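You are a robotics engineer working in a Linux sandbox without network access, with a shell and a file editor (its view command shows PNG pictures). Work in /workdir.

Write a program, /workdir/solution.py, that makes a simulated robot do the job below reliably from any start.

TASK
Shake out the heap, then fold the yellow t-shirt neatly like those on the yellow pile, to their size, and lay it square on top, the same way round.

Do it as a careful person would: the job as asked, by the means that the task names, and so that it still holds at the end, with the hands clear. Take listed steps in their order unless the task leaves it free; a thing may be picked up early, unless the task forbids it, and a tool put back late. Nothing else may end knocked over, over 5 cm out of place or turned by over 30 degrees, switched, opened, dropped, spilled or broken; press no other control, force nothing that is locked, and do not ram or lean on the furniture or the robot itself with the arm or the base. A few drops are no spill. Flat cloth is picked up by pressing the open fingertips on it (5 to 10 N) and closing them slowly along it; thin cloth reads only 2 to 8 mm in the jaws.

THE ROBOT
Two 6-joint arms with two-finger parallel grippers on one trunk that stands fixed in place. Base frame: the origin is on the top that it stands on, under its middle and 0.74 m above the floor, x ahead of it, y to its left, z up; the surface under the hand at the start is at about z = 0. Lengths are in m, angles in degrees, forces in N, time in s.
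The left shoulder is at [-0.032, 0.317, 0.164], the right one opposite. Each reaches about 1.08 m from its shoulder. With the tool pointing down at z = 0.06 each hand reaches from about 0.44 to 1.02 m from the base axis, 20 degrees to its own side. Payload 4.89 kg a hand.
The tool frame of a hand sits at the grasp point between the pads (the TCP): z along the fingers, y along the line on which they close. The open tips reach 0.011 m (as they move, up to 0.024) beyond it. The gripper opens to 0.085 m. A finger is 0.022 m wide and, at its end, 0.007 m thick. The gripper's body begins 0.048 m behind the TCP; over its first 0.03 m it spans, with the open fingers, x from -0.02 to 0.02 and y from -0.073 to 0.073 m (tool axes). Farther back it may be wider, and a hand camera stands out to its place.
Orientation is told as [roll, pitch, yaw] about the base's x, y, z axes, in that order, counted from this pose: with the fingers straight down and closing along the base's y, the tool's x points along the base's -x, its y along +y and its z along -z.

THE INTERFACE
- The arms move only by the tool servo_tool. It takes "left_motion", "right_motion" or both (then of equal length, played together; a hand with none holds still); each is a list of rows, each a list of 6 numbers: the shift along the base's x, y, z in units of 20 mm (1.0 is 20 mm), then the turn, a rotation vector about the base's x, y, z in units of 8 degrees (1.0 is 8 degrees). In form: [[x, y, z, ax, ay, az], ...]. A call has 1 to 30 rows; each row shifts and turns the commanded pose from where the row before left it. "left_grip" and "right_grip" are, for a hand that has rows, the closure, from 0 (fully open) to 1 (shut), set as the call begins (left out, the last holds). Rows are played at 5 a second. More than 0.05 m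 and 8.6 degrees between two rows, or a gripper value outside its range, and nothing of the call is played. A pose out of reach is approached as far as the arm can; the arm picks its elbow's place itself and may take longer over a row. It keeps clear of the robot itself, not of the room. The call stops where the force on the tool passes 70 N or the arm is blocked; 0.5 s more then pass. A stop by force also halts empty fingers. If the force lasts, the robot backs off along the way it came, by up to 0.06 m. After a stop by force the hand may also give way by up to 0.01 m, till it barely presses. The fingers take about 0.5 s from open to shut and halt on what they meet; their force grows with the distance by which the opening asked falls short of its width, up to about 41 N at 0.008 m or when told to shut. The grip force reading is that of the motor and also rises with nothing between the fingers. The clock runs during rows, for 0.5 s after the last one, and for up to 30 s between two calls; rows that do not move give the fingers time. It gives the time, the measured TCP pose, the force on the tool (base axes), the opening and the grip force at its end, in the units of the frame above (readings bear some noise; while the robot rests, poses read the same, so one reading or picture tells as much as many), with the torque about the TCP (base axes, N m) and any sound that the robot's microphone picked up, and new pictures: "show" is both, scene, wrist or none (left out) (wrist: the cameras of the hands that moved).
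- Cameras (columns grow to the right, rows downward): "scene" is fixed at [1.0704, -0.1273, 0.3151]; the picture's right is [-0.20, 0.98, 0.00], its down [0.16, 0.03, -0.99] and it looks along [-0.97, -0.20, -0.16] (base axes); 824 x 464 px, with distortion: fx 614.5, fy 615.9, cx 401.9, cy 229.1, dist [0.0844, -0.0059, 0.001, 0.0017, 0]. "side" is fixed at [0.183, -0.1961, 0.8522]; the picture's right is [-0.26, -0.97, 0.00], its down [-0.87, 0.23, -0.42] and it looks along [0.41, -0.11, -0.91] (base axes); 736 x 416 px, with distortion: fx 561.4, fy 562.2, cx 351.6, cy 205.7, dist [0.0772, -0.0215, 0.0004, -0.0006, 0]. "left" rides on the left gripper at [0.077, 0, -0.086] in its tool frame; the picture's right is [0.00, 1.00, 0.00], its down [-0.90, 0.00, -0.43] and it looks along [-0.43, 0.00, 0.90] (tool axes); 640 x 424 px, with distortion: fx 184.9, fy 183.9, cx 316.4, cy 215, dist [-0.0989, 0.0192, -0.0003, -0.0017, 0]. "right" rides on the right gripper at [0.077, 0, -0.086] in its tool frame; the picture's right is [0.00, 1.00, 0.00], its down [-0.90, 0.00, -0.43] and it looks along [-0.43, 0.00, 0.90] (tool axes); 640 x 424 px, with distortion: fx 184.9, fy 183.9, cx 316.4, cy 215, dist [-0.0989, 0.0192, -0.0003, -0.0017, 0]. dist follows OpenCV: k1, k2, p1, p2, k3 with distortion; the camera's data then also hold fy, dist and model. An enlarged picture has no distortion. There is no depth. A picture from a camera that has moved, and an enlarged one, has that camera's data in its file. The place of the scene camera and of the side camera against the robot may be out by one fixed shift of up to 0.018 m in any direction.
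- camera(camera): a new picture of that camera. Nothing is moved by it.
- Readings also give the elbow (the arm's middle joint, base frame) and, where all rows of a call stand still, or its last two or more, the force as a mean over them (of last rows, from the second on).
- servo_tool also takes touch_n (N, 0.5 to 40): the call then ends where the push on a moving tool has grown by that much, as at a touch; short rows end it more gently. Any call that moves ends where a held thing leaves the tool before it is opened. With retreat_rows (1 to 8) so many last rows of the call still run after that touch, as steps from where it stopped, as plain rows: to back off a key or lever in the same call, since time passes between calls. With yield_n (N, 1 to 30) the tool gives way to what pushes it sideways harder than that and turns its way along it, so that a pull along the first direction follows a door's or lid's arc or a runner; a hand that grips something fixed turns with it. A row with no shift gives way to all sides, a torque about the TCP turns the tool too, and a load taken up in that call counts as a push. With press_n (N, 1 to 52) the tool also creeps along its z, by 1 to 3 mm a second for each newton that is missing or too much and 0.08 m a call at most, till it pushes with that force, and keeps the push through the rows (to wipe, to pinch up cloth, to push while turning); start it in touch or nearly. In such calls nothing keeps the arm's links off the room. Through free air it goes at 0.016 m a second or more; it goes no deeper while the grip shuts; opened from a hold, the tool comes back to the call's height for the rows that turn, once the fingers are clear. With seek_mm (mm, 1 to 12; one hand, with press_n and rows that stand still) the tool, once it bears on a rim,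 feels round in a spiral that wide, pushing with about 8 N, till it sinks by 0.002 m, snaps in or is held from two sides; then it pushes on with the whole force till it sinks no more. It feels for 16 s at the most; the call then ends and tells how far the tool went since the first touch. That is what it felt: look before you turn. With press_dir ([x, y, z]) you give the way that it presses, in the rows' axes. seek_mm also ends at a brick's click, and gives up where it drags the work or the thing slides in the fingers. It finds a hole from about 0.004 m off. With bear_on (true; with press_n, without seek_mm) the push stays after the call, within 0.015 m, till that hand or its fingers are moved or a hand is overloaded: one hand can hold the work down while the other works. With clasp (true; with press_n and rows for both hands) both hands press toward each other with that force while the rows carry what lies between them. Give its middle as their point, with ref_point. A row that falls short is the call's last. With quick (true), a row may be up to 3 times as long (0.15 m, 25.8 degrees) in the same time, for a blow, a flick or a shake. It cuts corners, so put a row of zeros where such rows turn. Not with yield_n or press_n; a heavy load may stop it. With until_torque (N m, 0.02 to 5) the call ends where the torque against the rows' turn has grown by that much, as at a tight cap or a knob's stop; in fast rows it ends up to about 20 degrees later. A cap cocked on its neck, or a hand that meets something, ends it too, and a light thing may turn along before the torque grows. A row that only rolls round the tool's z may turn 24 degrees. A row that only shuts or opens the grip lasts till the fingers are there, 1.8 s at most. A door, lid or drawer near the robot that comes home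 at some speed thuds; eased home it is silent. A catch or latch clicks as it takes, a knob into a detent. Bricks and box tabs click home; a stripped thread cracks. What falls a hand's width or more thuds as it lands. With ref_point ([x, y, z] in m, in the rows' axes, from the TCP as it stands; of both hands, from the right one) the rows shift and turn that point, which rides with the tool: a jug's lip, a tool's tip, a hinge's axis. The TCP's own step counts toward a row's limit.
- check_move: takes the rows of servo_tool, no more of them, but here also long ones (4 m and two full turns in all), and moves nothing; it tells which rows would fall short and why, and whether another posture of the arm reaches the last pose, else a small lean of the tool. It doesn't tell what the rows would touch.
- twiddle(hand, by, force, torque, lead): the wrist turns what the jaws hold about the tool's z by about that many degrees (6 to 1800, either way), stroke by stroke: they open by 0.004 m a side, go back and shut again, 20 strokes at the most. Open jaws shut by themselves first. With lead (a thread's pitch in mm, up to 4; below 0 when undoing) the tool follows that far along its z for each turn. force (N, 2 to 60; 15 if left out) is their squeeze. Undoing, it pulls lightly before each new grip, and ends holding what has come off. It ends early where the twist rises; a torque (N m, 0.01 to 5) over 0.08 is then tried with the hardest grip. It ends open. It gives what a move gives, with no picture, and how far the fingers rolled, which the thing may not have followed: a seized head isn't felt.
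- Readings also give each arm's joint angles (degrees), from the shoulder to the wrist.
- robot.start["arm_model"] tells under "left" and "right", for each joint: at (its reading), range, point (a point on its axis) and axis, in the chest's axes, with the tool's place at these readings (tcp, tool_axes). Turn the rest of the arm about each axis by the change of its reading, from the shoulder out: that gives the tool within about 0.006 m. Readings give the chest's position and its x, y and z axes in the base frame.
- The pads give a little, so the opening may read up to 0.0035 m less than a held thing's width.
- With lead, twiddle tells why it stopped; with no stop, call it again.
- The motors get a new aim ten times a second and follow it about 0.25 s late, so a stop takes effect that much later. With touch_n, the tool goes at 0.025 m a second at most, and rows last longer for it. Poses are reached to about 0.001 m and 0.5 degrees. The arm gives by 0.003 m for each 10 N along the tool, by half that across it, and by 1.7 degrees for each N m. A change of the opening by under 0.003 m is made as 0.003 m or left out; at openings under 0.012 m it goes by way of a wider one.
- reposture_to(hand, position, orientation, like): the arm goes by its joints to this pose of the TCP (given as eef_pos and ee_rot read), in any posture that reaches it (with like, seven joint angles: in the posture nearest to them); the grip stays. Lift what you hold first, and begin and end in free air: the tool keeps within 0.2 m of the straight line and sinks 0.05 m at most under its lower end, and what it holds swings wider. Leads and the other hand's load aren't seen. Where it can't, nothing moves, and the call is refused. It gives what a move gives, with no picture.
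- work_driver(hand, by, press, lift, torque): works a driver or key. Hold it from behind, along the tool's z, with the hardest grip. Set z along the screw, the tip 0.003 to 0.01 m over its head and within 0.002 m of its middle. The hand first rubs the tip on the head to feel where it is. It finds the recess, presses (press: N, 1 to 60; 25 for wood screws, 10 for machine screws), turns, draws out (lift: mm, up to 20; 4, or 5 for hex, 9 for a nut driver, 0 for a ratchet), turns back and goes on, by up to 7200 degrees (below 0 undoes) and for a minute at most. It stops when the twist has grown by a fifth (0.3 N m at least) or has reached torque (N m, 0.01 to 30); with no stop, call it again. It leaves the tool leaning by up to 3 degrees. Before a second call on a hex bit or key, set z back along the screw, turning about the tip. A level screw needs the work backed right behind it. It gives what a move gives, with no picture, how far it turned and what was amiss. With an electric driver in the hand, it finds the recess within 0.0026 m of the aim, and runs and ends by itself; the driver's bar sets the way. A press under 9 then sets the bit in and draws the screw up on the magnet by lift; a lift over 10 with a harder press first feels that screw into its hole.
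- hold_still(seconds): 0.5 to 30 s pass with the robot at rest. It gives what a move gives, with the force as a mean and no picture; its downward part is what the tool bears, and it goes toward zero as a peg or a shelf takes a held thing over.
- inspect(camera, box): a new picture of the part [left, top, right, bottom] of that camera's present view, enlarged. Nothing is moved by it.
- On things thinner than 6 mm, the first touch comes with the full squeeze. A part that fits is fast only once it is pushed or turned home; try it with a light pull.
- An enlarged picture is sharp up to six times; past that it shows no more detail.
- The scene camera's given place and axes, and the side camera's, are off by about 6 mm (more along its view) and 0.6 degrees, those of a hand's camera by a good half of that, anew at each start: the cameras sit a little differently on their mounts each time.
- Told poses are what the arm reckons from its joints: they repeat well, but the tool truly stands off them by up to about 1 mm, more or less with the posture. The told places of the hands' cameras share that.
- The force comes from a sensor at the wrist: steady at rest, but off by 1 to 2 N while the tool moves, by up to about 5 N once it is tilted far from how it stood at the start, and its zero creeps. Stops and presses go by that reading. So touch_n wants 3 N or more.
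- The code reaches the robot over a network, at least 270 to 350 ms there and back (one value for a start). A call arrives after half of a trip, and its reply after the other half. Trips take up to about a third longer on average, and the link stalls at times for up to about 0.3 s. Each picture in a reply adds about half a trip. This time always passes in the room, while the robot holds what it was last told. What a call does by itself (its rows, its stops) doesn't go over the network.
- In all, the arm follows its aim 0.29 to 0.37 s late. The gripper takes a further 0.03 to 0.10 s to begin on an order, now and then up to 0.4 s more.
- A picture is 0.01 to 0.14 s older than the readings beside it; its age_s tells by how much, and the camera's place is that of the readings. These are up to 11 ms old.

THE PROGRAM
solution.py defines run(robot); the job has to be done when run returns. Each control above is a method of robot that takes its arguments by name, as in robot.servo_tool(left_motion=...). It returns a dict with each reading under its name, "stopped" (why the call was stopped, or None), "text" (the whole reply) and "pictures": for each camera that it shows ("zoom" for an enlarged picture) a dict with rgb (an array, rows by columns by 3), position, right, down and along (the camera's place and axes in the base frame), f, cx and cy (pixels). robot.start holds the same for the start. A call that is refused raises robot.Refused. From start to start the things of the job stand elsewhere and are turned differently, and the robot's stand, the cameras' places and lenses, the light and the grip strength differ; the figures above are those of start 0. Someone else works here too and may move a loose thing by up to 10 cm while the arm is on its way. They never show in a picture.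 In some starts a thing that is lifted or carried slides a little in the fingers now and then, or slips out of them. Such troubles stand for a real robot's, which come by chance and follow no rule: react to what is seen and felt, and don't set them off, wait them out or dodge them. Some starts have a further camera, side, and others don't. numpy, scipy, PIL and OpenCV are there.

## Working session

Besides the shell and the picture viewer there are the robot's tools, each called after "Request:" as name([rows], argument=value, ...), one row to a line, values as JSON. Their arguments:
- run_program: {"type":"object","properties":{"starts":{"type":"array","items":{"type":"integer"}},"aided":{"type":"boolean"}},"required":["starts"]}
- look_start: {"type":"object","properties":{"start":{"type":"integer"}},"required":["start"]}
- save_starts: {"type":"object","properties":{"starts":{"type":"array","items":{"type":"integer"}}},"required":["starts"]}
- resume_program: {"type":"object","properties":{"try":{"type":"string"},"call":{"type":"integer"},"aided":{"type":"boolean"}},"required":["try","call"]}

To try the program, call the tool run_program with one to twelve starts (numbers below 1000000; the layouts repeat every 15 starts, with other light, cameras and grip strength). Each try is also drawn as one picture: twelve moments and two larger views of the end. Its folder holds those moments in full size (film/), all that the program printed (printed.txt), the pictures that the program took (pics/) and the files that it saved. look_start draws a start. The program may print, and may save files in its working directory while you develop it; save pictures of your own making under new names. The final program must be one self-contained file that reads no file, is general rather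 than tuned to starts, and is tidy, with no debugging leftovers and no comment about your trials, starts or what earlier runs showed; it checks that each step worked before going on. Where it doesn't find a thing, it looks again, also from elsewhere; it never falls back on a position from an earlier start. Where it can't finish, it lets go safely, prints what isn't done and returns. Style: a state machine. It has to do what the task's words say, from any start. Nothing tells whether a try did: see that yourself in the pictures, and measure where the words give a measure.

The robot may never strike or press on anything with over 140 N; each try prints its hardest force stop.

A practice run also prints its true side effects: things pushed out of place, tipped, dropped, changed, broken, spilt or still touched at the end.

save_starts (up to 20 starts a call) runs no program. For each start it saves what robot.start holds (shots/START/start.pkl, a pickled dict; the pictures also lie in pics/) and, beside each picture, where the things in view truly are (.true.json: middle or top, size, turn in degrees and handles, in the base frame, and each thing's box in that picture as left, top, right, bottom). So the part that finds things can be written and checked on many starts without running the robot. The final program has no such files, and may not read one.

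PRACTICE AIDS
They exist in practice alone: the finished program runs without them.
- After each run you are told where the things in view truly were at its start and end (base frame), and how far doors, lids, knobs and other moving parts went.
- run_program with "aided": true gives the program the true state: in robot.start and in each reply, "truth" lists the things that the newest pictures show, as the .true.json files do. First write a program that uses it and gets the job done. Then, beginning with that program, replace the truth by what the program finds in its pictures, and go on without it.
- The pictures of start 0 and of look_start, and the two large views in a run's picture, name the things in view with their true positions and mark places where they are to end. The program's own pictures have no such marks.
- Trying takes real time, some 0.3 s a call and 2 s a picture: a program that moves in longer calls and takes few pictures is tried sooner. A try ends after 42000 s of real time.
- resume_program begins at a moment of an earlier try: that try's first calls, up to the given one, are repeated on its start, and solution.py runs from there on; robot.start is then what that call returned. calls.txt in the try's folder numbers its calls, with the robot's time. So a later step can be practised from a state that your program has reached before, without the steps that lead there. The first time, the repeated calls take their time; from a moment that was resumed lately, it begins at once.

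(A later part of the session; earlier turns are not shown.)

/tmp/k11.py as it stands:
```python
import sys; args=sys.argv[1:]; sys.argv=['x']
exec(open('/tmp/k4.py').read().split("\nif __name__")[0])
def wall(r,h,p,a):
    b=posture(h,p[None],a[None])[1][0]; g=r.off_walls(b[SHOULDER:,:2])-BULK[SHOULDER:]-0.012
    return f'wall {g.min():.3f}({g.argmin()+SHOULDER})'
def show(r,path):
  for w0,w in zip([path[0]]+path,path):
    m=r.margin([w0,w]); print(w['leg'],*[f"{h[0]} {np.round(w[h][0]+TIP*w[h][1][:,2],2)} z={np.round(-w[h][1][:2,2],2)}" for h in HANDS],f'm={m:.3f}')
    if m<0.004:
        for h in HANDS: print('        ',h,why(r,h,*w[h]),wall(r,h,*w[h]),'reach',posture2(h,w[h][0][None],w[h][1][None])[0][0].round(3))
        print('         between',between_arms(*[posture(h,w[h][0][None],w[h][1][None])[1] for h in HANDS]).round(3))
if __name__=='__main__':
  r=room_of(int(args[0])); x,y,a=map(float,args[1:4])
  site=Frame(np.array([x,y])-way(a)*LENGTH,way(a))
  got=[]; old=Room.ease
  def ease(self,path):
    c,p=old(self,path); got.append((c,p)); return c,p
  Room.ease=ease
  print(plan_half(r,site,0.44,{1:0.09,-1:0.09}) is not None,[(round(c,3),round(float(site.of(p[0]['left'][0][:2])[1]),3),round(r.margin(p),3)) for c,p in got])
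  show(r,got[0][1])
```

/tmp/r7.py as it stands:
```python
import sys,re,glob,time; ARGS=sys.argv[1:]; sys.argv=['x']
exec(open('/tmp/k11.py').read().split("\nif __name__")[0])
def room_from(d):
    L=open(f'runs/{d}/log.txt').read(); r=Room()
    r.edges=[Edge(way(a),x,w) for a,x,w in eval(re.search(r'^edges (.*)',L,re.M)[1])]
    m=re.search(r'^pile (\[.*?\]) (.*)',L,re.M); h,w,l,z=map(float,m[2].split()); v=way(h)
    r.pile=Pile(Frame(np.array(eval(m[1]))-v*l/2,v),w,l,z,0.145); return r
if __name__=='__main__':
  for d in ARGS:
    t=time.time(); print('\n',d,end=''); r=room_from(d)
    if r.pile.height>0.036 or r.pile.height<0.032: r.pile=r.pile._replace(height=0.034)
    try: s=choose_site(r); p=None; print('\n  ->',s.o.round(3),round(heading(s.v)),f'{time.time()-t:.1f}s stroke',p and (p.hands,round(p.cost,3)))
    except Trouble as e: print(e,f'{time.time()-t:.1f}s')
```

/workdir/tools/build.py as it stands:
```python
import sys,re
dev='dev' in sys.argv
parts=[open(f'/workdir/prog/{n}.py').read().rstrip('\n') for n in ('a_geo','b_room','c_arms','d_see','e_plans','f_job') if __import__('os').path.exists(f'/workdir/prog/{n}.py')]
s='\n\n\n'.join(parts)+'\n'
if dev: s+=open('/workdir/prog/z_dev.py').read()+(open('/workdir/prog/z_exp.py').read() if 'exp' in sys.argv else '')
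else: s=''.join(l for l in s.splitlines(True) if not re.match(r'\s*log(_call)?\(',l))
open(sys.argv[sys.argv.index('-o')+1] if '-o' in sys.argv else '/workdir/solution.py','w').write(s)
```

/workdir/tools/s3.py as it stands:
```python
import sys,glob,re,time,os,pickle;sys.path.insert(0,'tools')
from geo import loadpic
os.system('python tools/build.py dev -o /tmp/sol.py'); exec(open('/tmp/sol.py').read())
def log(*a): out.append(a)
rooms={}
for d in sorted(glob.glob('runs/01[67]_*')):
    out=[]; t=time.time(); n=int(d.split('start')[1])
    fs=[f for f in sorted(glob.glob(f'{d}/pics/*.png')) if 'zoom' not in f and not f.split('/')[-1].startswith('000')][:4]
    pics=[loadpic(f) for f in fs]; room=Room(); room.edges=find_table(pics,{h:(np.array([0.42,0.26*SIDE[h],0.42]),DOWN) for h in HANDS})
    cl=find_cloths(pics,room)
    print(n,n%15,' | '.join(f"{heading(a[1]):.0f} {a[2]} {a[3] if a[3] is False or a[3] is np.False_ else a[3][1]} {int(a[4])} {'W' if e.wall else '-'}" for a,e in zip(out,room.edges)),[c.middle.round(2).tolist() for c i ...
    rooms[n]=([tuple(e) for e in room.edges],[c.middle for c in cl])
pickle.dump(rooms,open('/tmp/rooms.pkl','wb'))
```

```bash
cd /workdir; for r in runs/028_start227 runs/028_start247 runs/028_start211 runs/028_start198 runs/027_start197 runs/027_start212; do echo "== $r"; grep -h 'TRUTH' $r/log.txt | tail -3; done; python tools/build.py dev -o /tmp/sol.py; python tools/m12.py view/res28.png 027_start197 027_start199 027_start212 028_start198 028_start203 028_start208 028_start211 028_start226 028_start227 028_start232 028_start247 028_start270 027_start200 027_start204
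```

```text
== runs/028_start227
   TRUTH {'name': 'folded yellow t-shirt','centre': [0.12,-0.236,0.031],'size': [0.189,0.229,0.021],'yaw': -96.0,'tilt': 0,'foot_top_z': [0.021,0.042]}
   TRUTH {'name': 'yellow t-shirt','centre': [0.113,-0.233,0.055],'corners': [[0.01,-0.307,0.052],[0.194,-0.335,0.049],[0.231,-0.17,0.062],[0.029,-0.13,0.05]],'top_z': 0.081,'own_corners': [[0.208,-0.197,0.05],[0.19,-0.303,0.055],[0.114,-0.29,0.049],[0.136,-0.19,0.055]],'lies_open': 0.28,'neck': [0.219,-0.253,0.043]}
   TRUTH {'name': 'folded yellow t-shirt','centre': [0.12,-0.236,0.031],'size': [0.189,0.229,0.021],'yaw': -96.0,'tilt': 0,'foot_top_z': [0.021,0.042]}
== runs/028_start247
   TRUTH {'name': 'folded yellow t-shirt','centre': [0.024,-0.176,0.031],'size': [0.189,0.229,0.021],'yaw': -103.0,'tilt': 0,'foot_top_z': [0.021,0.042]}
   TRUTH {'name': 'yellow t-shirt','centre': [0.021,-0.184,0.058],'corners': [[-0.09,-0.251,0.049],[0.105,-0.285,0.066],[0.117,-0.096,0.045],[-0.054,-0.098,0.075]],'top_z': 0.092,'own_corners': [[0.104,-0.152,0.05],[0.102,-0.228,0.053],[0.033,-0.177,0.058],[0.051,-0.123,0.056]],'lies_open': 0.25,'neck': [0.121,-0.197,0.043]}
   TRUTH {'name': 'folded yellow t-shirt','centre': [0.024,-0.176,0.031],'size': [0.189,0.229,0.021],'yaw': -103.0,'tilt': 0,'foot_top_z': [0.021,0.042]}
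== runs/028_start211
   TRUTH {'name': 'folded yellow t-shirt','centre': [0.154,-0.226,0.031],'size': [0.189,0.229,0.021],'yaw': -109.0,'tilt': 0,'foot_top_z': [0.021,0.042]}
   TRUTH {'name': 'yellow t-shirt','centre': [0.149,-0.225,0.055],'corners': [[0.033,-0.287,0.051],[0.235,-0.331,0.054],[0.277,-0.174,0.054],[0.083,-0.108,0.059]],'top_z': 0.077,'own_corners': [[0.244,-0.216,0.057],[0.207,-0.282,0.051],[0.159,-0.249,0.058],[0.167,-0.194,0.051]],'lies_open': 0.28,'neck': [0.253,-0.249,0.043]}
   TRUTH {'name': 'folded yellow t-shirt','centre': [0.154,-0.226,0.031],'size': [0.189,0.229,0.021],'yaw': -109.0,'tilt': 0,'foot_top_z': [0.021,0.042]}
== runs/028_start198
   TRUTH {'name': 'folded yellow t-shirt','centre': [0.135,-0.177,0.031],'size': [0.189,0.229,0.021],'yaw': -88.0,'tilt': 0,'foot_top_z': [0.021,0.042]}
   TRUTH {'name': 'yellow t-shirt','centre': [0.114,-0.176,0.054],'corners': [[0.009,-0.094,0.051],[0.027,-0.276,0.051],[0.23,-0.258,0.058],[0.208,-0.079,0.042]],'top_z': 0.074,'own_corners': [[0.195,-0.128,0.053],[0.207,-0.199,0.053],[0.137,-0.169,0.055],[0.147,-0.203,0.05]],'lies_open': 0.28,'neck': [0.222,-0.18,0.043]}
   TRUTH {'name': 'folded yellow t-shirt','centre': [0.135,-0.177,0.031],'size': [0.189,0.229,0.021],'yaw': -88.0,'tilt': 0,'foot_top_z': [0.021,0.042]}
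== runs/027_start197
   TRUTH {'name': 'folded yellow t-shirt','centre': [0.12,-0.236,0.031],'size': [0.189,0.229,0.021],'yaw': -96.0,'tilt': 0,'foot_top_z': [0.021,0.042]}
   TRUTH {'name': 'yellow t-shirt','centre': [0.108,-0.236,0.057],'corners': [[0.004,-0.315,0.055],[0.207,-0.327,0.057],[0.224,-0.163,0.055],[0.023,-0.139,0.061]],'top_z': 0.082,'own_corners': [[0.187,-0.206,0.051],[0.183,-0.273,0.05],[0.115,-0.289,0.058],[0.117,-0.199,0.05]],'lies_open': 0.25,'neck': [0.2,-0.248,0.048]}
   TRUTH {'name': 'folded yellow t-shirt','centre': [0.12,-0.236,0.031],'size': [0.189,0.229,0.021],'yaw': -96.0,'tilt': 0,'foot_top_z': [0.021,0.042]}
== runs/027_start212
   TRUTH {'name': 'folded yellow t-shirt','centre': [0.12,-0.236,0.031],'size': [0.189,0.229,0.021],'yaw': -96.0,'tilt': 0,'foot_top_z': [0.021,0.042]}
   TRUTH {'name': 'yellow t-shirt','centre': [0.108,-0.233,0.055],'corners': [[0.004,-0.313,0.055],[0.203,-0.321,0.062],[0.215,-0.154,0.052],[0.031,-0.141,0.065]],'top_z': 0.086,'own_corners': [[0.2,-0.21,0.052],[0.18,-0.265,0.055],[0.102,-0.271,0.052],[0.157,-0.178,0.052]],'lies_open': 0.26,'neck': [0.215,-0.237,0.057]}
   TRUTH {'name': 'folded yellow t-shirt','centre': [0.12,-0.236,0.031],'size': [0.189,0.229,0.021],'yaw': -96.0,'tilt': 0,'foot_top_z': [0.021,0.042]}
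```

View /workdir/view/res28.png

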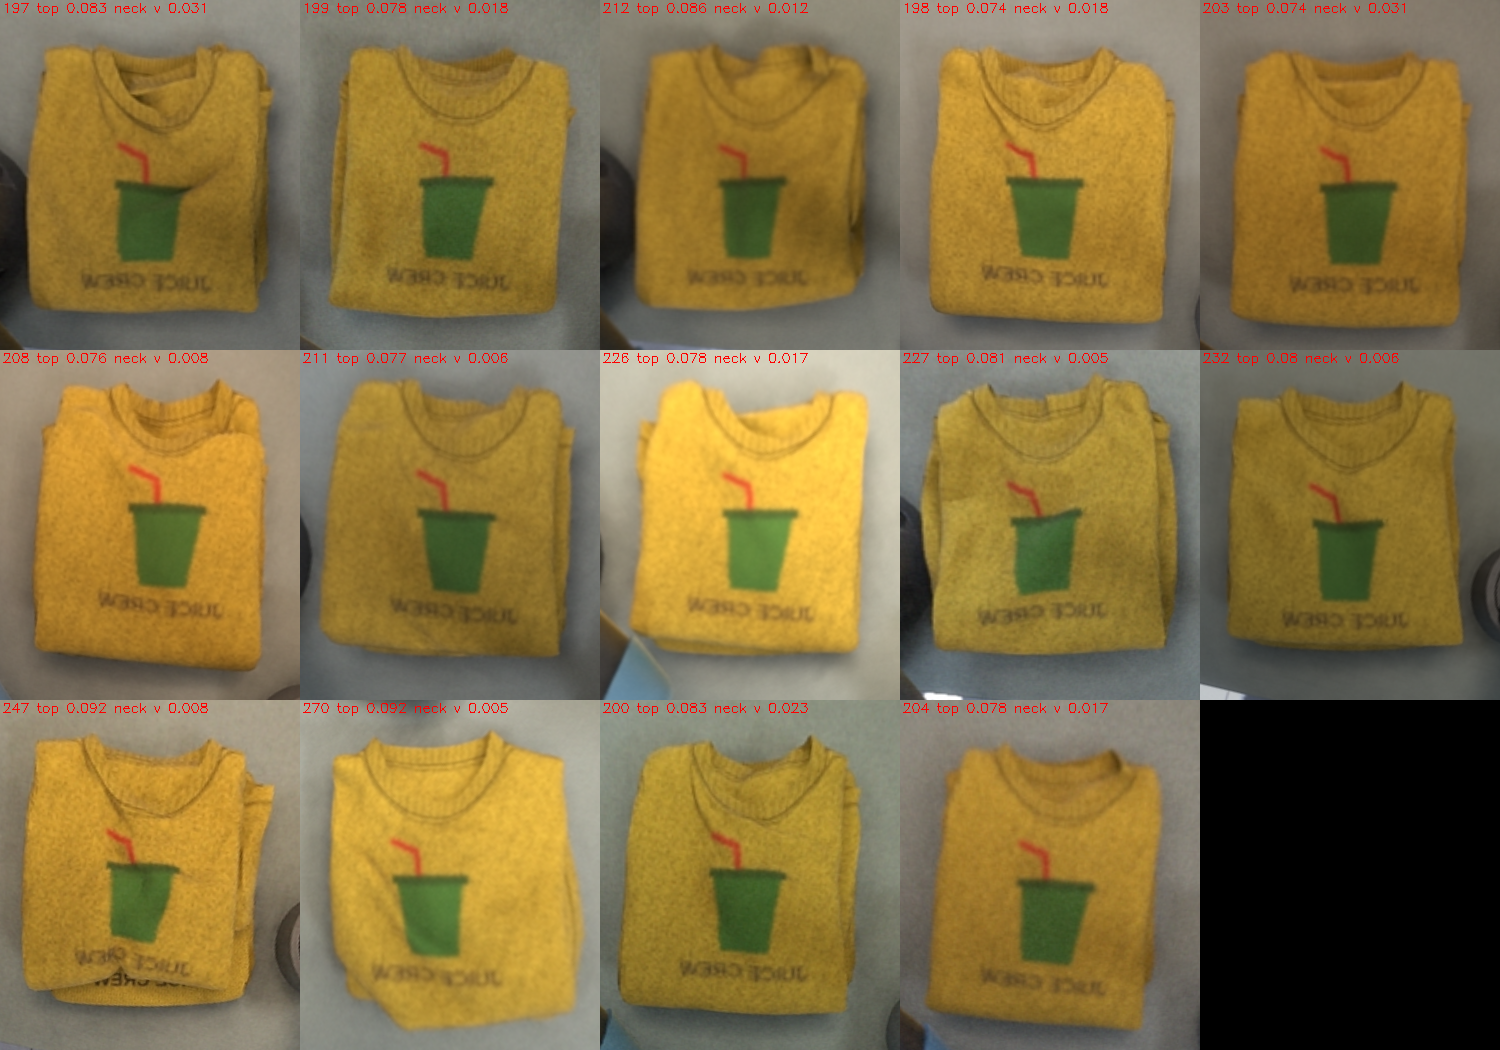

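```bash
cd /workdir; ls runs/028_start227/film runs/028_start227/pics | tail -30; tail -12 runs/028_start227/log.txt | cut -c1-260; tail -6 runs/027_start197/log.txt | cut -c1-260;  tail -6 runs/027_start212/log.txt | cut -c1-260; tail -3 runs/028_start227/calls.txt | cut -c1-300
```

```text
019_zoom.json
019_zoom.png
022_zoom.json
022_zoom.png
024_zoom.json
024_zoom.png
027_zoom.json
027_zoom.png
030_zoom.json
030_zoom.png
041_zoom.json
041_zoom.png
054_zoom.json
054_zoom.png
066_zoom.json
066_zoom.png
074_zoom.json
074_zoom.png
081_zoom.json
081_zoom.png
089_zoom.json
089_zoom.png
091_zoom.json
091_zoom.png
095_left.json
095_left.png
095_right.json
095_right.png
103_zoom.json
103_zoom.png
   TRUTH {'name': 'yellow t-shirt','centre': [0.113,-0.233,0.055],'corners': [[0.01,-0.307,0.051],[0.194,-0.335,0.049],[0.231,-0.17,0.062],[0.029,-0.13,0.05]],'top_z': 0.08,'own_corners': [[0.208,-0.197,0.05],[0.19,-0.303,0.055],[0.114,-0.29,0.049],[0.136,-0.1
   TRUTH {'name': 'folded yellow t-shirt','centre': [0.12,-0.236,0.031],'size': [0.189,0.229,0.021],'yaw': -96.0,'tilt': 0,'foot_top_z': [0.021,0.042]}
#77 t=229.1  l=[0.204,-0.157,0.133] [-39,-38,-71] w=0.0 F=[0,0,-1] r=[0.19,-0.28,0.137] [33,26,99] w=0.0 F=[-1,-2,0]
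== CHECK 229.1
   TRUTH {'name': 'yellow t-shirt','centre': [0.113,-0.233,0.055],'corners': [[0.01,-0.307,0.052],[0.194,-0.335,0.049],[0.231,-0.17,0.062],[0.029,-0.13,0.05]],'top_z': 0.081,'own_corners': [[0.208,-0.197,0.05],[0.19,-0.303,0.055],[0.114,-0.29,0.049],[0.136,-0.
   TRUTH {'name': 'folded yellow t-shirt','centre': [0.12,-0.236,0.031],'size': [0.189,0.229,0.021],'yaw': -96.0,'tilt': 0,'foot_top_z': [0.021,0.042]}
#78 t=235.2  l=[0.499,-0.099,0.279] [0,0,0] w=0.0 F=[0,0,0] r=[0.174,-0.153,0.357] [-14,7,-3] w=0.0848 F=[0,0,0]
#79 inspect
   TRUTH {'name': 'yellow t-shirt','centre': [0.113,-0.233,0.055],'corners': [[0.01,-0.307,0.052],[0.194,-0.335,0.049],[0.231,-0.17,0.062],[0.029,-0.13,0.05]],'top_z': 0.081,'own_corners': [[0.208,-0.197,0.05],[0.19,-0.303,0.055],[0.114,-0.29,0.049],[0.136,-0.
   TRUTH {'name': 'folded yellow t-shirt','centre': [0.12,-0.236,0.031],'size': [0.189,0.229,0.021],'yaw': -96.0,'tilt': 0,'foot_top_z': [0.021,0.042]}
   gape 0.0
   check [-0.0117, -0.0082, 0.0095, -0.0047] -0.0047 0.1323 0.1452 0.8932 1.0333
   TRUTH {'name': 'folded yellow t-shirt','centre': [0.12,-0.236,0.031],'size': [0.189,0.229,0.021],'yaw': -96.0,'tilt': 0,'foot_top_z': [0.021,0.042]}
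#82 t=252.7  l=[0.42,0.299,0.279] [0,0,0] w=0.0 F=[-1,-1,1] r=[0.174,-0.152,0.356] [-13,7,-2] w=0.0853 F=[1,-1,-1]
#83 inspect
   TRUTH {'name': 'yellow t-shirt','centre': [0.108,-0.236,0.057],'corners': [[0.004,-0.315,0.055],[0.207,-0.327,0.057],[0.224,-0.163,0.055],[0.023,-0.139,0.061]],'top_z': 0.082,'own_corners': [[0.187,-0.206,0.051],[0.183,-0.273,0.05],[0.115,-0.289,0.058],[0.1
   TRUTH {'name': 'folded yellow t-shirt','centre': [0.12,-0.236,0.031],'size': [0.189,0.229,0.021],'yaw': -96.0,'tilt': 0,'foot_top_z': [0.021,0.042]}
   check [-0.0072, 0.0066, 0.0041, -0.0015] 0.0005 0.1423 0.1466 0.9215 1.15
   check [-0.0025, 0.006, 0.001, 0.0021] -0.0002 0.1431 0.144 0.921 0.9483
before True
!! TROUBLE Trouble('no free way')
   TRUTH {'name': 'yellow t-shirt','centre': [0.108,-0.233,0.055],'corners': [[0.004,-0.313,0.055],[0.203,-0.321,0.062],[0.215,-0.154,0.052],[0.031,-0.141,0.065]],'top_z': 0.086,'own_corners': [[0.2,-0.21,0.052],[0.18,-0.265,0.055],[0.102,-0.271,0.052],[0.157,
   TRUTH {'name': 'folded yellow t-shirt','centre': [0.12,-0.236,0.031],'size': [0.189,0.229,0.021],'yaw': -96.0,'tilt': 0,'foot_top_z': [0.021,0.042]}
#89 t=264.1  l=[0.417,0.301,0.278] [0,0,0] w=0.0 F=[0,0,1] r=[0.418,-0.301,0.279] [-1,0,0] w=0.0853 F=[0,0,0]
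77 229.1 s servo_tool
78 235.2 s servo_tool
79 235.5 s inspect
```

```bash
cd /workdir; for r in 247 232; do echo == $r; grep -v TRUTH runs/028_start$r/log.txt | sed -n '/== STACK/,$p' | cut -c1-220; done; grep -h '^pile\|^chosen\|^edges' runs/028_start247/log.txt runs/028_start232/log.txt; cat /tmp/r9.py; cat /tmp/s3.py
```

```text
== 247
== STACK 206.3
#70 t=212.1  l=[0.23,0.062,0.454] [0,0,0] w=0.0849 F=[0,-1,-1] r=[0.419,-0.1,0.279] [0,0,0] w=0.032 F=[0,1,0]
#71 inspect
   collar 0.0015 [0.0032, 0.0114] 3.8142
   packet 0.2437 [0.173, 0.195, 0.193, 0.187, 0.181] 0.9164
#72 t=215.5  l=[0.419,0.102,0.28] [0,0,0] w=0.0849 F=[0,-1,0] r=[0.031,-0.176,0.363] [0,0,0] w=0.0851 F=[0,0,1]
#73 inspect
pile again (array([ 0.0225, -0.1749]), 167.7, 0.181, 0.218)
#74 t=233.9  l=[0.189,0.136,0.025] [10,0,-88] w=0.0665 F=[0,-1,4] r=[0.195,0.006,0.024] [-10,0,93] w=0.066 F=[-1,0,7]
#75 t=237.0  l=[0.19,0.136,0.028] [11,0,-88] w=0.0064 F=[0,-2,9] r=[0.196,0.008,0.03] [-11,0,93] w=0.0085 F=[2,1,11]
#76 t=239.3  l=[0.302,0.141,0.113] [0,0,-88] w=0.006 F=[0,-2,0] r=[0.308,0.01,0.113] [0,0,93] w=0.008 F=[0,0,0]
   left behind 1 0.0 1.0
   left behind 1 0.0 0.0
   left behind -1 0.0 0.0
   left behind -1 0.0 1.0
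#77 t=246.5  l=[-0.081,-0.088,0.27] [-17,29,-111] w=0.0055 F=[1,-3,2] r=[-0.114,-0.214,0.27] [0,-29,74] w=0.008 F=[1,2,-1]
#78 t=251.7  l=[0.09,-0.1,0.092] [-33,-23,-83] w=0.0055 F=[0,-3,0] r=[0.062,-0.228,0.092] [34,24,97] w=0.0076 F=[-1,3,3]
#79 t=254.8  l=[0.168,-0.118,0.133] [-48,-21,-80] w=0.0315 F=[1,-2,2] r=[0.136,-0.244,0.138] [34,23,97] w=0.0315 F=[-2,1,2]
#80 t=259.3  l=[0.12,-0.106,0.136] [-33,-26,-86] w=0.0 F=[0,-2,1] r=[0.086,-0.234,0.14] [18,27,90] w=0.0 F=[-1,1,1]
== CHECK 259.3
#81 t=262.9  l=[0.42,0.101,0.279] [0,0,0] w=0.0 F=[0,-1,0] r=[0.032,-0.175,0.364] [0,0,0] w=0.0849 F=[0,0,0]
#82 inspect
   gape 0.0
   check [-0.013, -0.0018, 0.0078, -0.0029] -0.009 0.1296 0.1446 0.8882 0.9867
== 232
== STACK 203.6
#69 t=208.9  l=[0.226,0.073,0.454] [0,0,0] w=0.0851 F=[0,0,0] r=[0.419,-0.1,0.28] [0,0,0] w=0.0315 F=[0,0,0]
#70 inspect
   collar 0.0021 [0.0078, 0.0068] 2.3961
   packet 0.2383 [0.184, 0.197, 0.192, 0.189, 0.189] 0.9274
#71 t=212.5  l=[0.419,0.101,0.28] [0,0,0] w=0.0851 F=[0,0,0] r=[0.03,-0.174,0.364] [0,0,0] w=0.0851 F=[1,0,0]
#72 inspect
pile again (array([ 0.0209, -0.1733]), 166.8, 0.177, 0.212)
#73 t=224.2  l=[0.179,0.141,0.027] [-10,0,90] w=0.0553 F=[0,1,6] r=[0.181,-0.002,0.028] [-10,-15,93] w=0.0556 F=[-3,1,8]
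#74 t=227.2  l=[0.18,0.141,0.03] [-11,0,91] w=0.008 F=[1,0,10] r=[0.182,-0.001,0.031] [-11,-15,93] w=0.0084 F=[-1,0,11]
#75 t=229.6  l=[0.293,0.143,0.113] [0,0,90] w=0.0077 F=[0,-1,-1] r=[0.295,-0.008,0.11] [0,-30,91] w=0.008 F=[-3,1,0]
   left behind 1 0.0 1.0
   left behind 1 0.0 1.0
   left behind -1 0.0 1.0
   left behind -1 0.0 1.0
#76 t=236.9  l=[-0.084,-0.08,0.276] [31,-14,71] w=0.0073 F=[1,-1,0] r=[-0.129,-0.222,0.273] [2,-44,70] w=0.0077 F=[-3,1,0]
#77 t=242.6  l=[0.094,-0.098,0.09] [39,35,108] w=0.0073 F=[-2,-5,-5] r=[0.059,-0.236,0.095] [18,26,92] w=0.0077 F=[4,4,0]
#78 t=245.6  l=[0.163,-0.119,0.134] [49,21,99] w=0.0318 F=[0,-1,-4] r=[0.123,-0.251,0.141] [18,25,93] w=0.0315 F=[3,0,-2]
#79 t=249.7  l=[0.115,-0.107,0.138] [33,26,93] w=0.0 F=[0,-2,-3] r=[0.073,-0.239,0.14] [2,28,85] w=0.0 F=[3,1,-2]
== CHECK 249.7
#80 t=253.3  l=[0.419,0.101,0.278] [0,0,0] w=0.0 F=[1,0,0] r=[0.029,-0.173,0.363] [0,0,0] w=0.0851 F=[0,0,0]
#81 inspect
   gape 0.0
   check [-0.0092, -0.0016, 0.0012, -0.0032] -0.0032 0.1383 0.1412 0.9192 1.0283
edges [(0, 0.64, True), (90, 0.544, False), (180, 0.152, False), (-90, 0.944, True)]
pile [0.0226, -0.1749] 167.7352 0.1815 0.2178 0.0337
chosen [0.1352, 0.0685] -2.2648
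pile again (array([ 0.0225, -0.1749]), 167.7, 0.181, 0.218)
edges [(0, 0.64, True), (90, 0.544, False), (180, 0.144, False), (-90, 0.936, True)]
pile [0.0211, -0.1731] 166.8274 0.177 0.2123 0.0346
chosen [0.1253, 0.0819] -3.1726
pile again (array([ 0.0209, -0.1733]), 166.8, 0.177, 0.212)
import sys,time; A2=sys.argv[1:]; sys.argv=['x']
exec(open('/tmp/r7.py').read().split("\nif __name__")[0])
rng=np.random.default_rng(0)
r=room_from(A2[0]); p0=r.pile._replace(height=0.034)
for k in range(int(A2[4])):
    r.pile=p0._replace(frame=Frame(p0.frame.o+rng.normal(0,0.004,2),way(heading(p0.frame.v)+rng.normal(0,1))))
    site=Frame(np.array((float(A2[1]),float(A2[2])))+rng.normal(0,0.012,2),way(float(A2[3])+rng.normal(0,3)))
    t=time.time(); L=rng.uniform(0.235,0.258); sd={1:rng.uniform(.085,.102),-1:rng.uniform(.085,.102)}
    p=plan_stack(r,site,L,sd,10)
    far=p and max(r.pile.frame.of((w[h][0]+TIP*w[h][1][:,2])[:2])[1] for w in leg(p,'lay') for h in HANDS)
    print(round(L,3),np.round(list(sd.values()),3),p and (round(p.cost,3),round(r.margin(p.path),4),round(far,3)),f'{time.time()-t:.1f}s',flush=True)
import sys,time,os; A2=sys.argv[1:]; sys.argv=['x']
exec(open('/tmp/r7.py').read().split("\nif __name__")[0])
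log=lambda *a:None
d=A2[0]; r=room_from(d); r.pile=r.pile._replace(height=0.034)
m=re.search(r'^chosen (\[.*?\]) (.*)',open(f'runs/{d}/log.txt').read(),re.M); site0=Frame(eval(m[1]),way(float(m[2])))
rng=np.random.default_rng(int(A2[2]) if len(A2)>2 else 0)
used=[]; od=Room.detour
def det(s,*a):
    t=time.time(); o=od(s,*a); used.append(f'detour {o and len(o)} {time.time()-t:.1f}s'); return o
Room.detour=det
def go(now,goal,name):
    p=r.route(now,goal)
    if p is None: print('   NO WAY',name,used); used.clear(); return None
    m=r.margin([now]+p)
    if used or m<0: print('  ',name,f'{m:.3f}',used)
    if m<-0.002:
        S=sample([now]+p,0.02,5); n=len(S['left'][0])
        ws=[{h:(S[h][0][i],S[h][1][i]) for h in HANDS} for i in range(n)]; ms=[r.margin([w]) for w in ws]; i=int(np.argmin(ms)); w=ws[i]
        print('      at',i,'of',n,*[f"{h[0]} {w[h][0].round(2)} {why(r,h,*w[h])} {wall(r,h,*w[h])} cl {r.clearance(h,w[h][0][None],w[h][1][None])[0][0]:.3f}" for h in HANDS],between_arms(*[posture(h,w[h][0][None],w[h][1][None])[1] for h in HANDS]).round(3),sep='\n        ')
    used.clear(); return {**now,**goal}
def look(now,xy,h,size):
    for lk in r.lookouts(now,xy,h,size)[:10]:
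        n=go(now,lk.waypoint,'look')
        if n: return n
    print('NO LOOK'); return now
def do(now,plan,name):
    if not plan: print('NO PLAN',name); return now
    print(name,round(plan.cost,3),round(r.margin(plan.path),4),plan.hands)
    st=poses_of(plan.path[0]); go(now,{**st,**raised({h:st[h] for h in plan.hands},0.04)},name)
    end=dict(st)
    for w in plan.path: end.update(poses_of(w))
    return {h:((p-0.035*a[:,2]+0.025*UP,a) if h in plan.hands and name!='stack' else (p,a)) for h,(p,a) in end.items()}
now={h:r.parks(h)[0][0] for h in HANDS}; half=r.pile.width/2
for k in range(int(A2[1])):
    print('--- round',k); site=site0
    j=lambda s=0.012,a=3:Frame(site.o+rng.normal(0,s,2),way(heading(site.v)+rng.normal(0,a)))
    now=look(now,site(0,.22),.54,.27); f=j(0.02,6)
    now=do(now,plan_spread(r,f(np.array([0.21,-0.21]),0.22),[way(heading(-f.u)+rng.normal(0,25)),way(heading(f.u)+rng.normal(0,25))],site),'spread')
    now=look(now,site(0,.22),.54,.27); f=j(0.02,6)
    now=do(now,plan_flatten(r,BY_HEM,Frame(f(0,LENGTH-0.07),f.v),False,site),'hem')
    now=look(now,site(0,.22),.54,.27); f=j(0.02,6)
    now=do(now,plan_flatten(r,BY_SHOULDERS,Frame(f(0,0.38),-f.v),True,site),'shoulders up')
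    now=look(now,site(0,.22),.54,.27); f=j(0.02,6)
    now=do(now,plan_flatten(r,BY_SHOULDERS,Frame(f(0,0.05),f.v),False,site),'shoulders down')
    now=look(now,site(0,.22),.54,.27); f=j(0.008,2)
    for side in (1,-1):
        now=do(now,plan_side(r,f,side,[(0.12,0.19,half+.008),(0.42,0.14,half+.012)]),f'side {side}')
        now=look(now,site(0,.22),.54,.27)
    now=do(now,plan_half(r,f,0.438,{1:half,-1:half}),'half')
    now=look(now,f(0,.12),.54,.13); now=look(now,r.pile.middle,.45,.13)
    now=do(now,plan_stack(r,f,0.245,{1:half,-1:half},10),'stack')
    now=look(now,r.pile.middle,.45,.13)
    p=r.pile; now=do(now,cheapest((plan_shake(r,p.frame(0,p.length*0.5),c,p.top+0.03,site) for c in (p.frame.v,p.frame.u)),math.inf),'repick')
```

```bash
cd /workdir; for r in runs/026_* runs/027_* runs/028_*; do s=${r##*start}; echo "$r L$((s%15)) $(grep -h '^pile \[' $r/log.txt | head -1) $(grep -h '^pile again' $r/log.txt | tail -1 | sed 's/.*]),//')"; done
```

```text
runs/026_start180 L0 pile [0.1882, 0.0985] 40.6013 0.1822 0.2219 0.0354 
runs/026_start181 L1 pile [0.1526, -0.2244] 160.9744 0.1833 0.2214 0.0338  160.8, 0.184, 0.219)
runs/026_start182 L2 pile [0.1181, -0.2338] 173.7966 0.1871 0.2212 0.0331  173.4, 0.186, 0.219)
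runs/026_start183 L3 pile [0.1319, -0.1758] -177.6141 0.1827 0.2184 0.0327  -177.2, 0.182, 0.219)
runs/026_start185 L5 pile [0.1195, -0.1899] 172.875 0.1833 0.2205 0.035  173.7, 0.183, 0.22)
runs/026_start186 L6 pile [0.141, -0.1892] -165.9638 0.179 0.2149 0.0349  -166.0, 0.179, 0.215)
runs/026_start187 L7 pile [0.0223, -0.1754] 167.3196 0.1815 0.2183 0.0353  166.8, 0.182, 0.218)
runs/026_start188 L8 pile [0.1345, -0.1867] -177.6141 0.1804 0.2152 0.0335  -178.0, 0.18, 0.217)
runs/026_start191 L11 pile [0.1399, -0.1846] -173.8298 0.1799 0.2165 0.0343  -173.2, 0.18, 0.216)
runs/026_start192 L12 pile [0.1225, -0.1892] 178.6981 0.1783 0.2137 0.0331  178.0, 0.178, 0.215)
runs/026_start193 L13 pile [0.1442, -0.1872] 165.4656 0.1818 0.2193 0.0331  165.5, 0.182, 0.219)
runs/026_start194 L14 pile [0.1336, -0.1754] 180.0 0.176 0.212 0.0337  180.0, 0.176, 0.212)
runs/027_start195 L0 pile [0.1884, 0.0998] 42.1376 0.1796 0.2203 0.0328 
runs/027_start196 L1 pile [0.1531, -0.2237] 160.821 0.1862 0.2208 0.0344  160.3, 0.186, 0.221)
runs/027_start197 L2 pile [0.1166, -0.2321] 174.0531 0.1855 0.2193 0.0359  174.2, 0.186, 0.22)
runs/027_start199 L4 pile [0.1554, -0.193] 180.0 0.178 0.216 0.034  180.0, 0.178, 0.214)
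runs/027_start200 L5 pile [0.1191, -0.1897] 173.2902 0.1805 0.2179 0.0326  173.4, 0.18, 0.217)
runs/027_start202 L7 pile [0.0212, -0.1759] 167.125 0.182 0.2182 0.0349  167.1, 0.182, 0.219)
runs/027_start204 L9 pile [0.1274, -0.1927] 177.5633 0.1792 0.216 0.0341  177.1, 0.179, 0.216)
runs/027_start205 L10 pile [0.149, -0.1819] 172.875 0.1816 0.2176 0.0329  173.7, 0.181, 0.218)
runs/027_start210 L0 pile [0.1883, 0.1] 42.1376 0.178 0.2192 0.0332 
runs/027_start212 L2 pile [0.1191, -0.2343] 173.9275 0.1819 0.2147 0.0346  173.9, 0.182, 0.215)
runs/027_start217 L7 pile [0.0217, -0.1751] 166.8274 0.1775 0.2133 0.0345  167.7, 0.177, 0.213)
runs/027_start225 L0 pile [0.1881, 0.0977] 42.1376 0.1797 0.2209 0.0351 
runs/028_start198 L3 pile [0.1317, -0.1752] -178.1524 0.1797 0.2155 0.0336  -177.6, 0.18, 0.217)
runs/028_start203 L8 pile [0.1343, -0.1859] -177.6141 0.1829 0.2186 0.0338  -177.6, 0.183, 0.219)
runs/028_start208 L13 pile [0.1433, -0.1882] 165.2564 0.182 0.2197 0.0335  165.4, 0.182, 0.22)
runs/028_start211 L1 pile [0.1522, -0.2251] 161.565 0.1809 0.2188 0.0332  160.8, 0.184, 0.218)
runs/028_start226 L1 pile [0.1525, -0.2243] 161.565 0.1784 0.2163 0.0327  160.8, 0.182, 0.216)
runs/028_start227 L2 pile [0.1167, -0.2329] 173.211 0.1828 0.2167 0.0339  173.0, 0.183, 0.217)
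runs/028_start232 L7 pile [0.0211, -0.1731] 166.8274 0.177 0.2123 0.0346  166.8, 0.177, 0.212)
runs/028_start240 L0 pile [0.1881, 0.0978] 42.2737 0.1783 0.2192 0.0324  42.0, 0.179, 0.218)
runs/028_start247 L7 pile [0.0226, -0.1749] 167.7352 0.1815 0.2178 0.0337  167.7, 0.181, 0.218)
runs/028_start255 L0 pile [0.1889, 0.0996] 41.6335 0.1762 0.2154 0.0324  42.0, 0.176, 0.216)
runs/028_start270 L0 pile [0.1896, 0.0984] 41.4965 0.1809 0.221 0.0344  41.8, 0.181, 0.222)
runs/028_start285 L0 pile [0.1876, 0.0974] 42.2737 0.1838 0.2259 0.0344  42.3, 0.182, 0.223)
```

```bash
cd /workdir; cat tools/m10.py; for r in 255 270; do echo == $r; grep -v TRUTH runs/028_start$r/log.txt | sed -n '/== FOLD_HALF/,/   check/p' | cut -c1-220; done; python tools/m10.py view/p0.png 028_start255 028_start270 028_start247 028_start227 028_start203 028_start198
```

```text
import sys,glob,re;sys.path.insert(0,'tools')
from geo import *
# usage: m10.py out run... : packet on table, pile before, pile after (by call numbers in the log)
out=sys.argv[1]; rows=[]; res=0.0012
for d in sys.argv[2:]:
    L=open(f'runs/{d}/log.txt').read()
    m=re.search(r'^pile \[([-\d.]+), ([-\d.]+)\]',L,re.M); c=np.array([float(m[1]),float(m[2])])
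    ins=[(mm.start()) for mm in re.finditer(r'^#\d+ inspect',L,re.M)]
    fs=sorted(glob.glob(f'runs/{d}/pics/*_zoom.png'))
    ims=[]
    for key,z in (('   packet',0.012),('   check',0.06)):
        k=L.find(key)
        if k<0: ims.append(np.zeros((266,250,3),np.uint8)); continue
        p=loadpic(fs[sum(i<k for i in ins)-1]); cc=c
        if z<0.05:
            t=re.findall(r"'yellow t-shirt','centre': \[([-\d.]+),([-\d.]+)",L[:k]); cc=np.array(t[-1],float) if t else np.array(p['position'][:2])+(0.08,0)
        im=ortho(p,cc[0]-0.16,cc[0]+0.17,cc[1]-0.15,cc[1]+0.16,res,z)[:266,:250].copy()
        cv2.putText(im,d[4:].replace('start',''),(2,12),0,.45,(255,0,0)); ims.append(im)
    rows.append(np.hstack(ims))
while len(rows)%3: rows.append(0*rows[0])
Image.fromarray(np.vstack([np.hstack(rows[i:i+3]) for i in range(0,len(rows),3)])).save(out)
== 255
== FOLD_HALF 333.9
#107 t=341.3  l=[0.243,-0.191,0.027] [0,0,-141] w=0.04 F=[0,1,3] r=[0.28,-0.347,0.027] [-1,45,-22] w=0.0404 F=[-2,1,2]
#108 t=342.8  l=[0.244,-0.192,0.026] [0,0,-141] w=0.0408 F=[2,0,7] r=[0.28,-0.347,0.027] [0,45,-22] w=0.0404 F=[-2,2,6]
#109 t=348.7  l=[0.244,-0.192,0.028] [1,0,-141] w=0.0044 F=[2,-3,8] r=[0.28,-0.346,0.028] [0,45,-21] w=0.0036 F=[0,5,8]
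#110 t=353.2  l=[0.515,-0.149,0.041] [-14,-21,-138] w=0.004 F=[0,-2,1] r=[0.548,-0.303,0.036] [-20,50,-34] w=0.0032 F=[-2,2,3]
#111 t=356.0  l=[0.529,-0.146,0.098] [-13,-21,-138] w=0.0316 F=[0,-1,0] r=[0.575,-0.308,0.08] [-20,50,-34] w=0.0324 F=[0,2,-3]
== STACK 356.0
#112 t=360.7  l=[0.419,0.101,0.279] [0,0,0] w=0.0316 F=[0,0,0] r=[0.533,-0.223,0.455] [0,0,0] w=0.0852 F=[0,0,-1]
#113 inspect
   collar 0.0029 [0.0077, 0.0069] 10.3307
   packet 0.2313 [0.187, 0.181, 0.182, 0.189, 0.194] 0.8868
#114 t=363.8  l=[0.196,0.101,0.363] [0,0,0] w=0.0852 F=[0,0,0] r=[0.42,-0.101,0.281] [-1,0,-1] w=0.0852 F=[0,0,-1]
#115 inspect
pile again (array([0.1884, 0.0994]), 41.8, 0.176, 0.216)
#116 t=373.6  l=[0.575,-0.148,0.027] [-10,0,-77] w=0.0512 F=[1,0,7] r=[0.607,-0.288,0.028] [9,0,102] w=0.0512 F=[1,2,6]
#117 t=379.5  l=[0.574,-0.149,0.029] [-10,0,-77] w=0.0068 F=[0,0,9] r=[0.607,-0.288,0.028] [9,0,102] w=0.0036 F=[1,2,9]
#118 t=381.8  l=[0.463,-0.172,0.113] [0,0,-77] w=0.0068 F=[0,0,-1] r=[0.493,-0.312,0.113] [0,0,102] w=0.0032 F=[0,0,-1]
   left behind 1 0.0 0.0
   left behind 1 0.0 1.0
   left behind -1 0.0 1.0
   left behind -1 0.0 0.0
#119 t=388.4  l=[0.232,0.235,0.274] [15,0,-48] w=0.0064 F=[0,1,-1] r=[0.326,0.129,0.274] [-15,0,131] w=0.0032 F=[0,-1,-1]
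#120 t=392.8  l=[0.102,0.117,0.096] [5,0,-48] w=0.0064 F=[0,0,0] r=[0.197,0.011,0.097] [-5,0,131] w=0.0032 F=[0,0,-1]
#121 t=395.2  l=[0.066,0.093,0.141] [5,-15,-51] w=0.0324 F=[0,0,-1] r=[0.169,-0.014,0.141] [10,0,131] w=0.0324 F=[1,1,-2]
#122 t=398.8  l=[0.088,0.113,0.14] [5,-15,-51] w=0.0 F=[0,0,-1] r=[0.19,0.005,0.141] [10,0,131] w=0.0 F=[1,1,-1]
== CHECK 398.8
#123 t=403.0  l=[0.197,0.1,0.363] [0,0,0] w=0.0852 F=[0,0,-1] r=[0.419,-0.1,0.279] [0,0,-1] w=0.0 F=[0,1,-1]
#124 inspect
   gape 32.0
   check [0.0027, 0.0029, 0.0477, 0.032] -0.005 0.1451 0.1473 0.7368 1.0183
== 270
== FOLD_HALF 321.9
#106 t=330.7  l=[0.243,-0.197,0.028] [1,0,-127] w=0.04 F=[0,0,3] r=[0.276,-0.356,0.029] [0,30,9] w=0.0403 F=[-1,-1,3]
#107 t=332.2  l=[0.243,-0.198,0.026] [1,0,-126] w=0.0403 F=[0,0,7] r=[0.276,-0.356,0.029] [0,30,9] w=0.0409 F=[-2,-2,8]
#108 t=333.6  l=[0.243,-0.199,0.028] [1,0,-126] w=0.0025 F=[1,-1,10] r=[0.277,-0.355,0.03] [0,30,9] w=0.0031 F=[0,1,9]
#109 t=338.6  l=[0.564,-0.148,0.042] [-18,-18,-124] w=0.0025 F=[-1,-1,2] r=[0.595,-0.308,0.04] [0,40,9] w=0.0031 F=[-2,-1,3]
#110 t=340.7  l=[0.58,-0.146,0.098] [-18,-18,-124] w=0.0325 F=[-1,-1,0] r=[0.617,-0.306,0.09] [0,40,9] w=0.0325 F=[0,-2,0]
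== STACK 340.7
#111 t=345.4  l=[0.419,0.102,0.28] [0,0,0] w=0.0325 F=[0,0,0] r=[0.56,-0.232,0.454] [0,0,0] w=0.0848 F=[0,0,-1]
#112 inspect
   collar 0.0019 [0.0252, 0.0035] 7.4244
   packet 0.2403 [0.19, 0.188, 0.193, 0.193, 0.196] 0.9102
#113 t=348.1  l=[0.197,0.101,0.364] [0,0,0] w=0.0851 F=[0,0,0] r=[0.418,-0.101,0.279] [0,0,0] w=0.0848 F=[1,0,0]
#114 inspect
pile again (array([0.1891, 0.0985]), 41.8, 0.181, 0.222)
#115 t=358.5  l=[0.6,-0.138,0.026] [-9,0,-76] w=0.0596 F=[0,0,5] r=[0.636,-0.284,0.026] [9,0,104] w=0.0596 F=[1,0,9]
#116 t=364.5  l=[0.6,-0.14,0.028] [-10,0,-76] w=0.0059 F=[-1,-1,9] r=[0.636,-0.284,0.03] [10,0,104] w=0.0073 F=[1,-1,9]
#117 t=366.9  l=[0.489,-0.166,0.112] [0,0,-76] w=0.0053 F=[1,0,0] r=[0.524,-0.31,0.114] [0,0,104] w=0.0067 F=[1,1,0]
   left behind 1 0.0 0.0
   left behind 1 0.0 1.0
   left behind -1 0.0 1.0
   left behind -1 0.0 0.0
#118 t=373.5  l=[0.233,0.242,0.276] [16,0,-48] w=0.0048 F=[1,0,0] r=[0.331,0.131,0.278] [-15,0,132] w=0.0064 F=[1,0,0]
#119 t=377.9  l=[0.097,0.12,0.095] [20,0,-48] w=0.0048 F=[1,0,0] r=[0.196,0.009,0.098] [-20,0,132] w=0.0064 F=[2,1,0]
#120 t=380.8  l=[0.061,0.093,0.144] [5,-15,-52] w=0.0319 F=[0,0,0] r=[0.167,-0.018,0.144] [10,0,132] w=0.0325 F=[0,0,-1]
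#121 t=385.0  l=[0.083,0.112,0.144] [5,-15,-52] w=0.0 F=[0,0,0] r=[0.188,0.002,0.144] [10,0,132] w=0.0 F=[0,-1,-1]
== CHECK 385.0
#122 t=389.3  l=[0.199,0.098,0.365] [0,0,0] w=0.0851 F=[0,0,-1] r=[0.419,-0.099,0.28] [0,0,0] w=0.0 F=[0,1,0]
#123 inspect
   gape 0.0
   check [-0.006, -0.0036, 0.0139, 0.0106] -0.0148 0.1408 0.1508 0.8853 1.0683
```

View /workdir/view/p0.png

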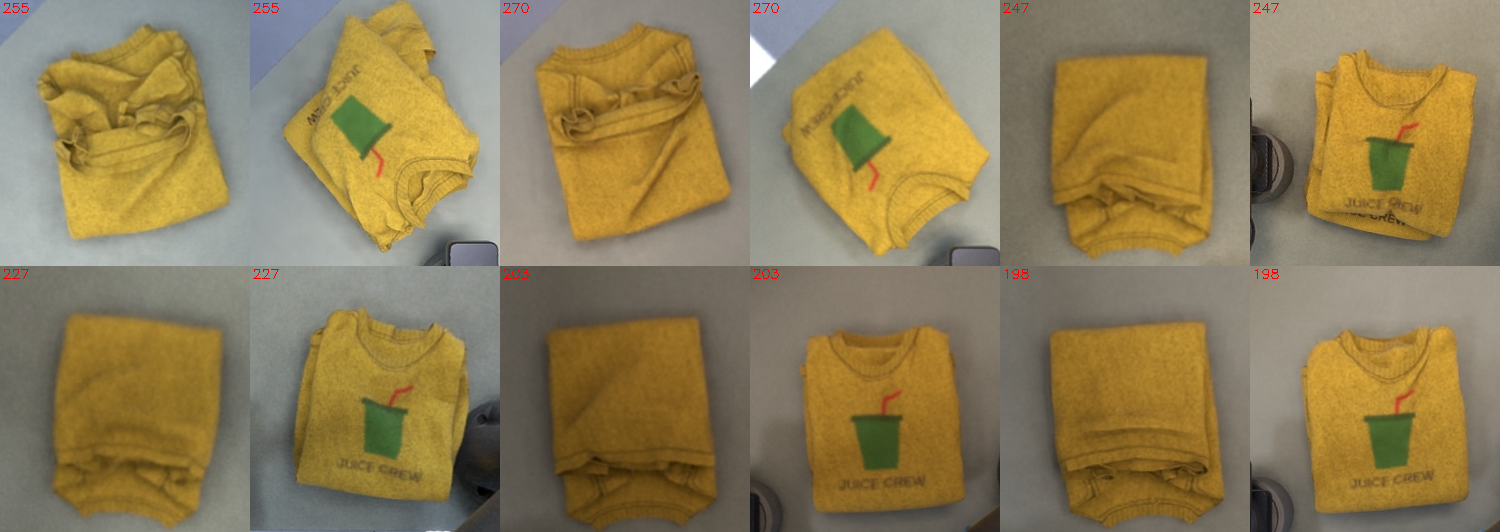

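```bash
cd /workdir; cat /tmp/r7.py; echo ------; cat /tmp/s6.py; echo -----; cat /tmp/s5.py
```

```text
import sys,re,glob,time; ARGS=sys.argv[1:]; sys.argv=['x']
exec(open('/tmp/k11.py').read().split("\nif __name__")[0])
def room_from(d):
    L=open(f'runs/{d}/log.txt').read(); r=Room()
    r.edges=[Edge(way(a),x,w) for a,x,w in eval(re.search(r'^edges (.*)',L,re.M)[1])]
    m=re.search(r'^pile (\[.*?\]) (.*)',L,re.M); h,w,l,z=map(float,m[2].split()); v=way(h)
    r.pile=Pile(Frame(np.array(eval(m[1]))-v*l/2,v),w,l,z,0.145); return r
if __name__=='__main__':
  for d in ARGS:
    t=time.time(); print('\n',d,end=''); r=room_from(d)
    if r.pile.height>0.036 or r.pile.height<0.032: r.pile=r.pile._replace(height=0.034)
    try: s=choose_site(r); p=None; print('\n  ->',s.o.round(3),round(heading(s.v)),f'{time.time()-t:.1f}s stroke',p and (p.hands,round(p.cost,3)))
    except Trouble as e: print(e,f'{time.time()-t:.1f}s')
------
import sys,time,os; A2=sys.argv[1:]; sys.argv=['x']
exec(open('/tmp/r7.py').read().split("\nif __name__")[0])
log=lambda *a:None
r=room_from('027_start225'); r.pile=r.pile._replace(height=0.034); half=r.pile.width/2
x,y,a=map(float,A2); f0=Frame((x,y),way(a))
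for du,dv in ((0,0),(0.012,0),(-0.012,0),(0,0.012),(0,-0.012),(0,-0.025)):
    f=Frame(f0(du,dv),f0.v); t=time.time()
    p=plan_half(r,f,0.44,{1:half,-1:half})
    o=[]
    for h in (p.hands if p else ()):
        q,ax=p.path[0][h]; uv=f.of((q+TIP*ax[:,2])[:2])
        o.append(f"{h[0]} u={uv[0]:.3f} in={0.427-uv[1]:.3f} splay={(swing(-f.v,ax[:2,1])+90)%180-90:.0f} lean={math.degrees(math.acos(-ax[2,2])):.0f}")
    print(du,dv,p and round(p.cost,3),*o,f'{time.time()-t:.1f}s',flush=True)
-----
import sys,time,os; A2=sys.argv[1:]; sys.argv=['x']
exec(open('/tmp/r7.py').read().split("\nif __name__")[0])
log=lambda *a:None
r=room_from('027_start225'); r.pile=r.pile._replace(height=0.034); half=r.pile.width/2
x,y,a=map(float,A2); f=Frame((x,y),way(a)); length=0.44; goal=2*r.pile.length+0.088
def plan(sp,inset):
    sp=np.array(sp); u=np.array([1,-1])*(half-np.where(sp==0,0.022,0.014))
    v=length-0.013-np.array(inset)
    points=f(u,v); goals=f(u,goal-v); z,tilt,land=0.006,25,0.02
    d, radius = unit(goals[0] - points[0]), norm(goals - points, axis=1) / 2
    arc = [(0, z, 0), (0.1, z + 0.012 + 0.35 * radius, 0), (0.5, land + 0.008 + 0.8 * radius, 0.3),(0.875, land + 0.01 + 0.3 * radius, 0.8), (1, land, 1)]
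    return r.choose(plans_for(r,[way(heading(d)+s) for s in sp],[Stop('fold' if t else 'pinch', points + t * (goals - points), height, lean(d, tilt * part), 0.03) for t, height, part in arc]))
print('u',f.u,'d',-f.v)
for sp in [(0,0),(0,45),(0,-45),(0,60),(0,90),(45,0),(-45,0),(90,0),(-45,45),(45,-45),(45,45),(-45,-45),(-60,60),(45,90),(-45,90),(90,45),(90,-45)]:
    o=[]
    for inset in (0,0.005,0.01,0.02):
        p=plan(sp,inset)
        o.append(p and f"{p.cost:.3f} {p.hands[0][0]} "+'/'.join(f"{math.degrees(math.acos(-p.path[0][h][1][2,2])):.0f}" for h in p.hands))
    print(sp,*o,sep='   ',flush=True)
```

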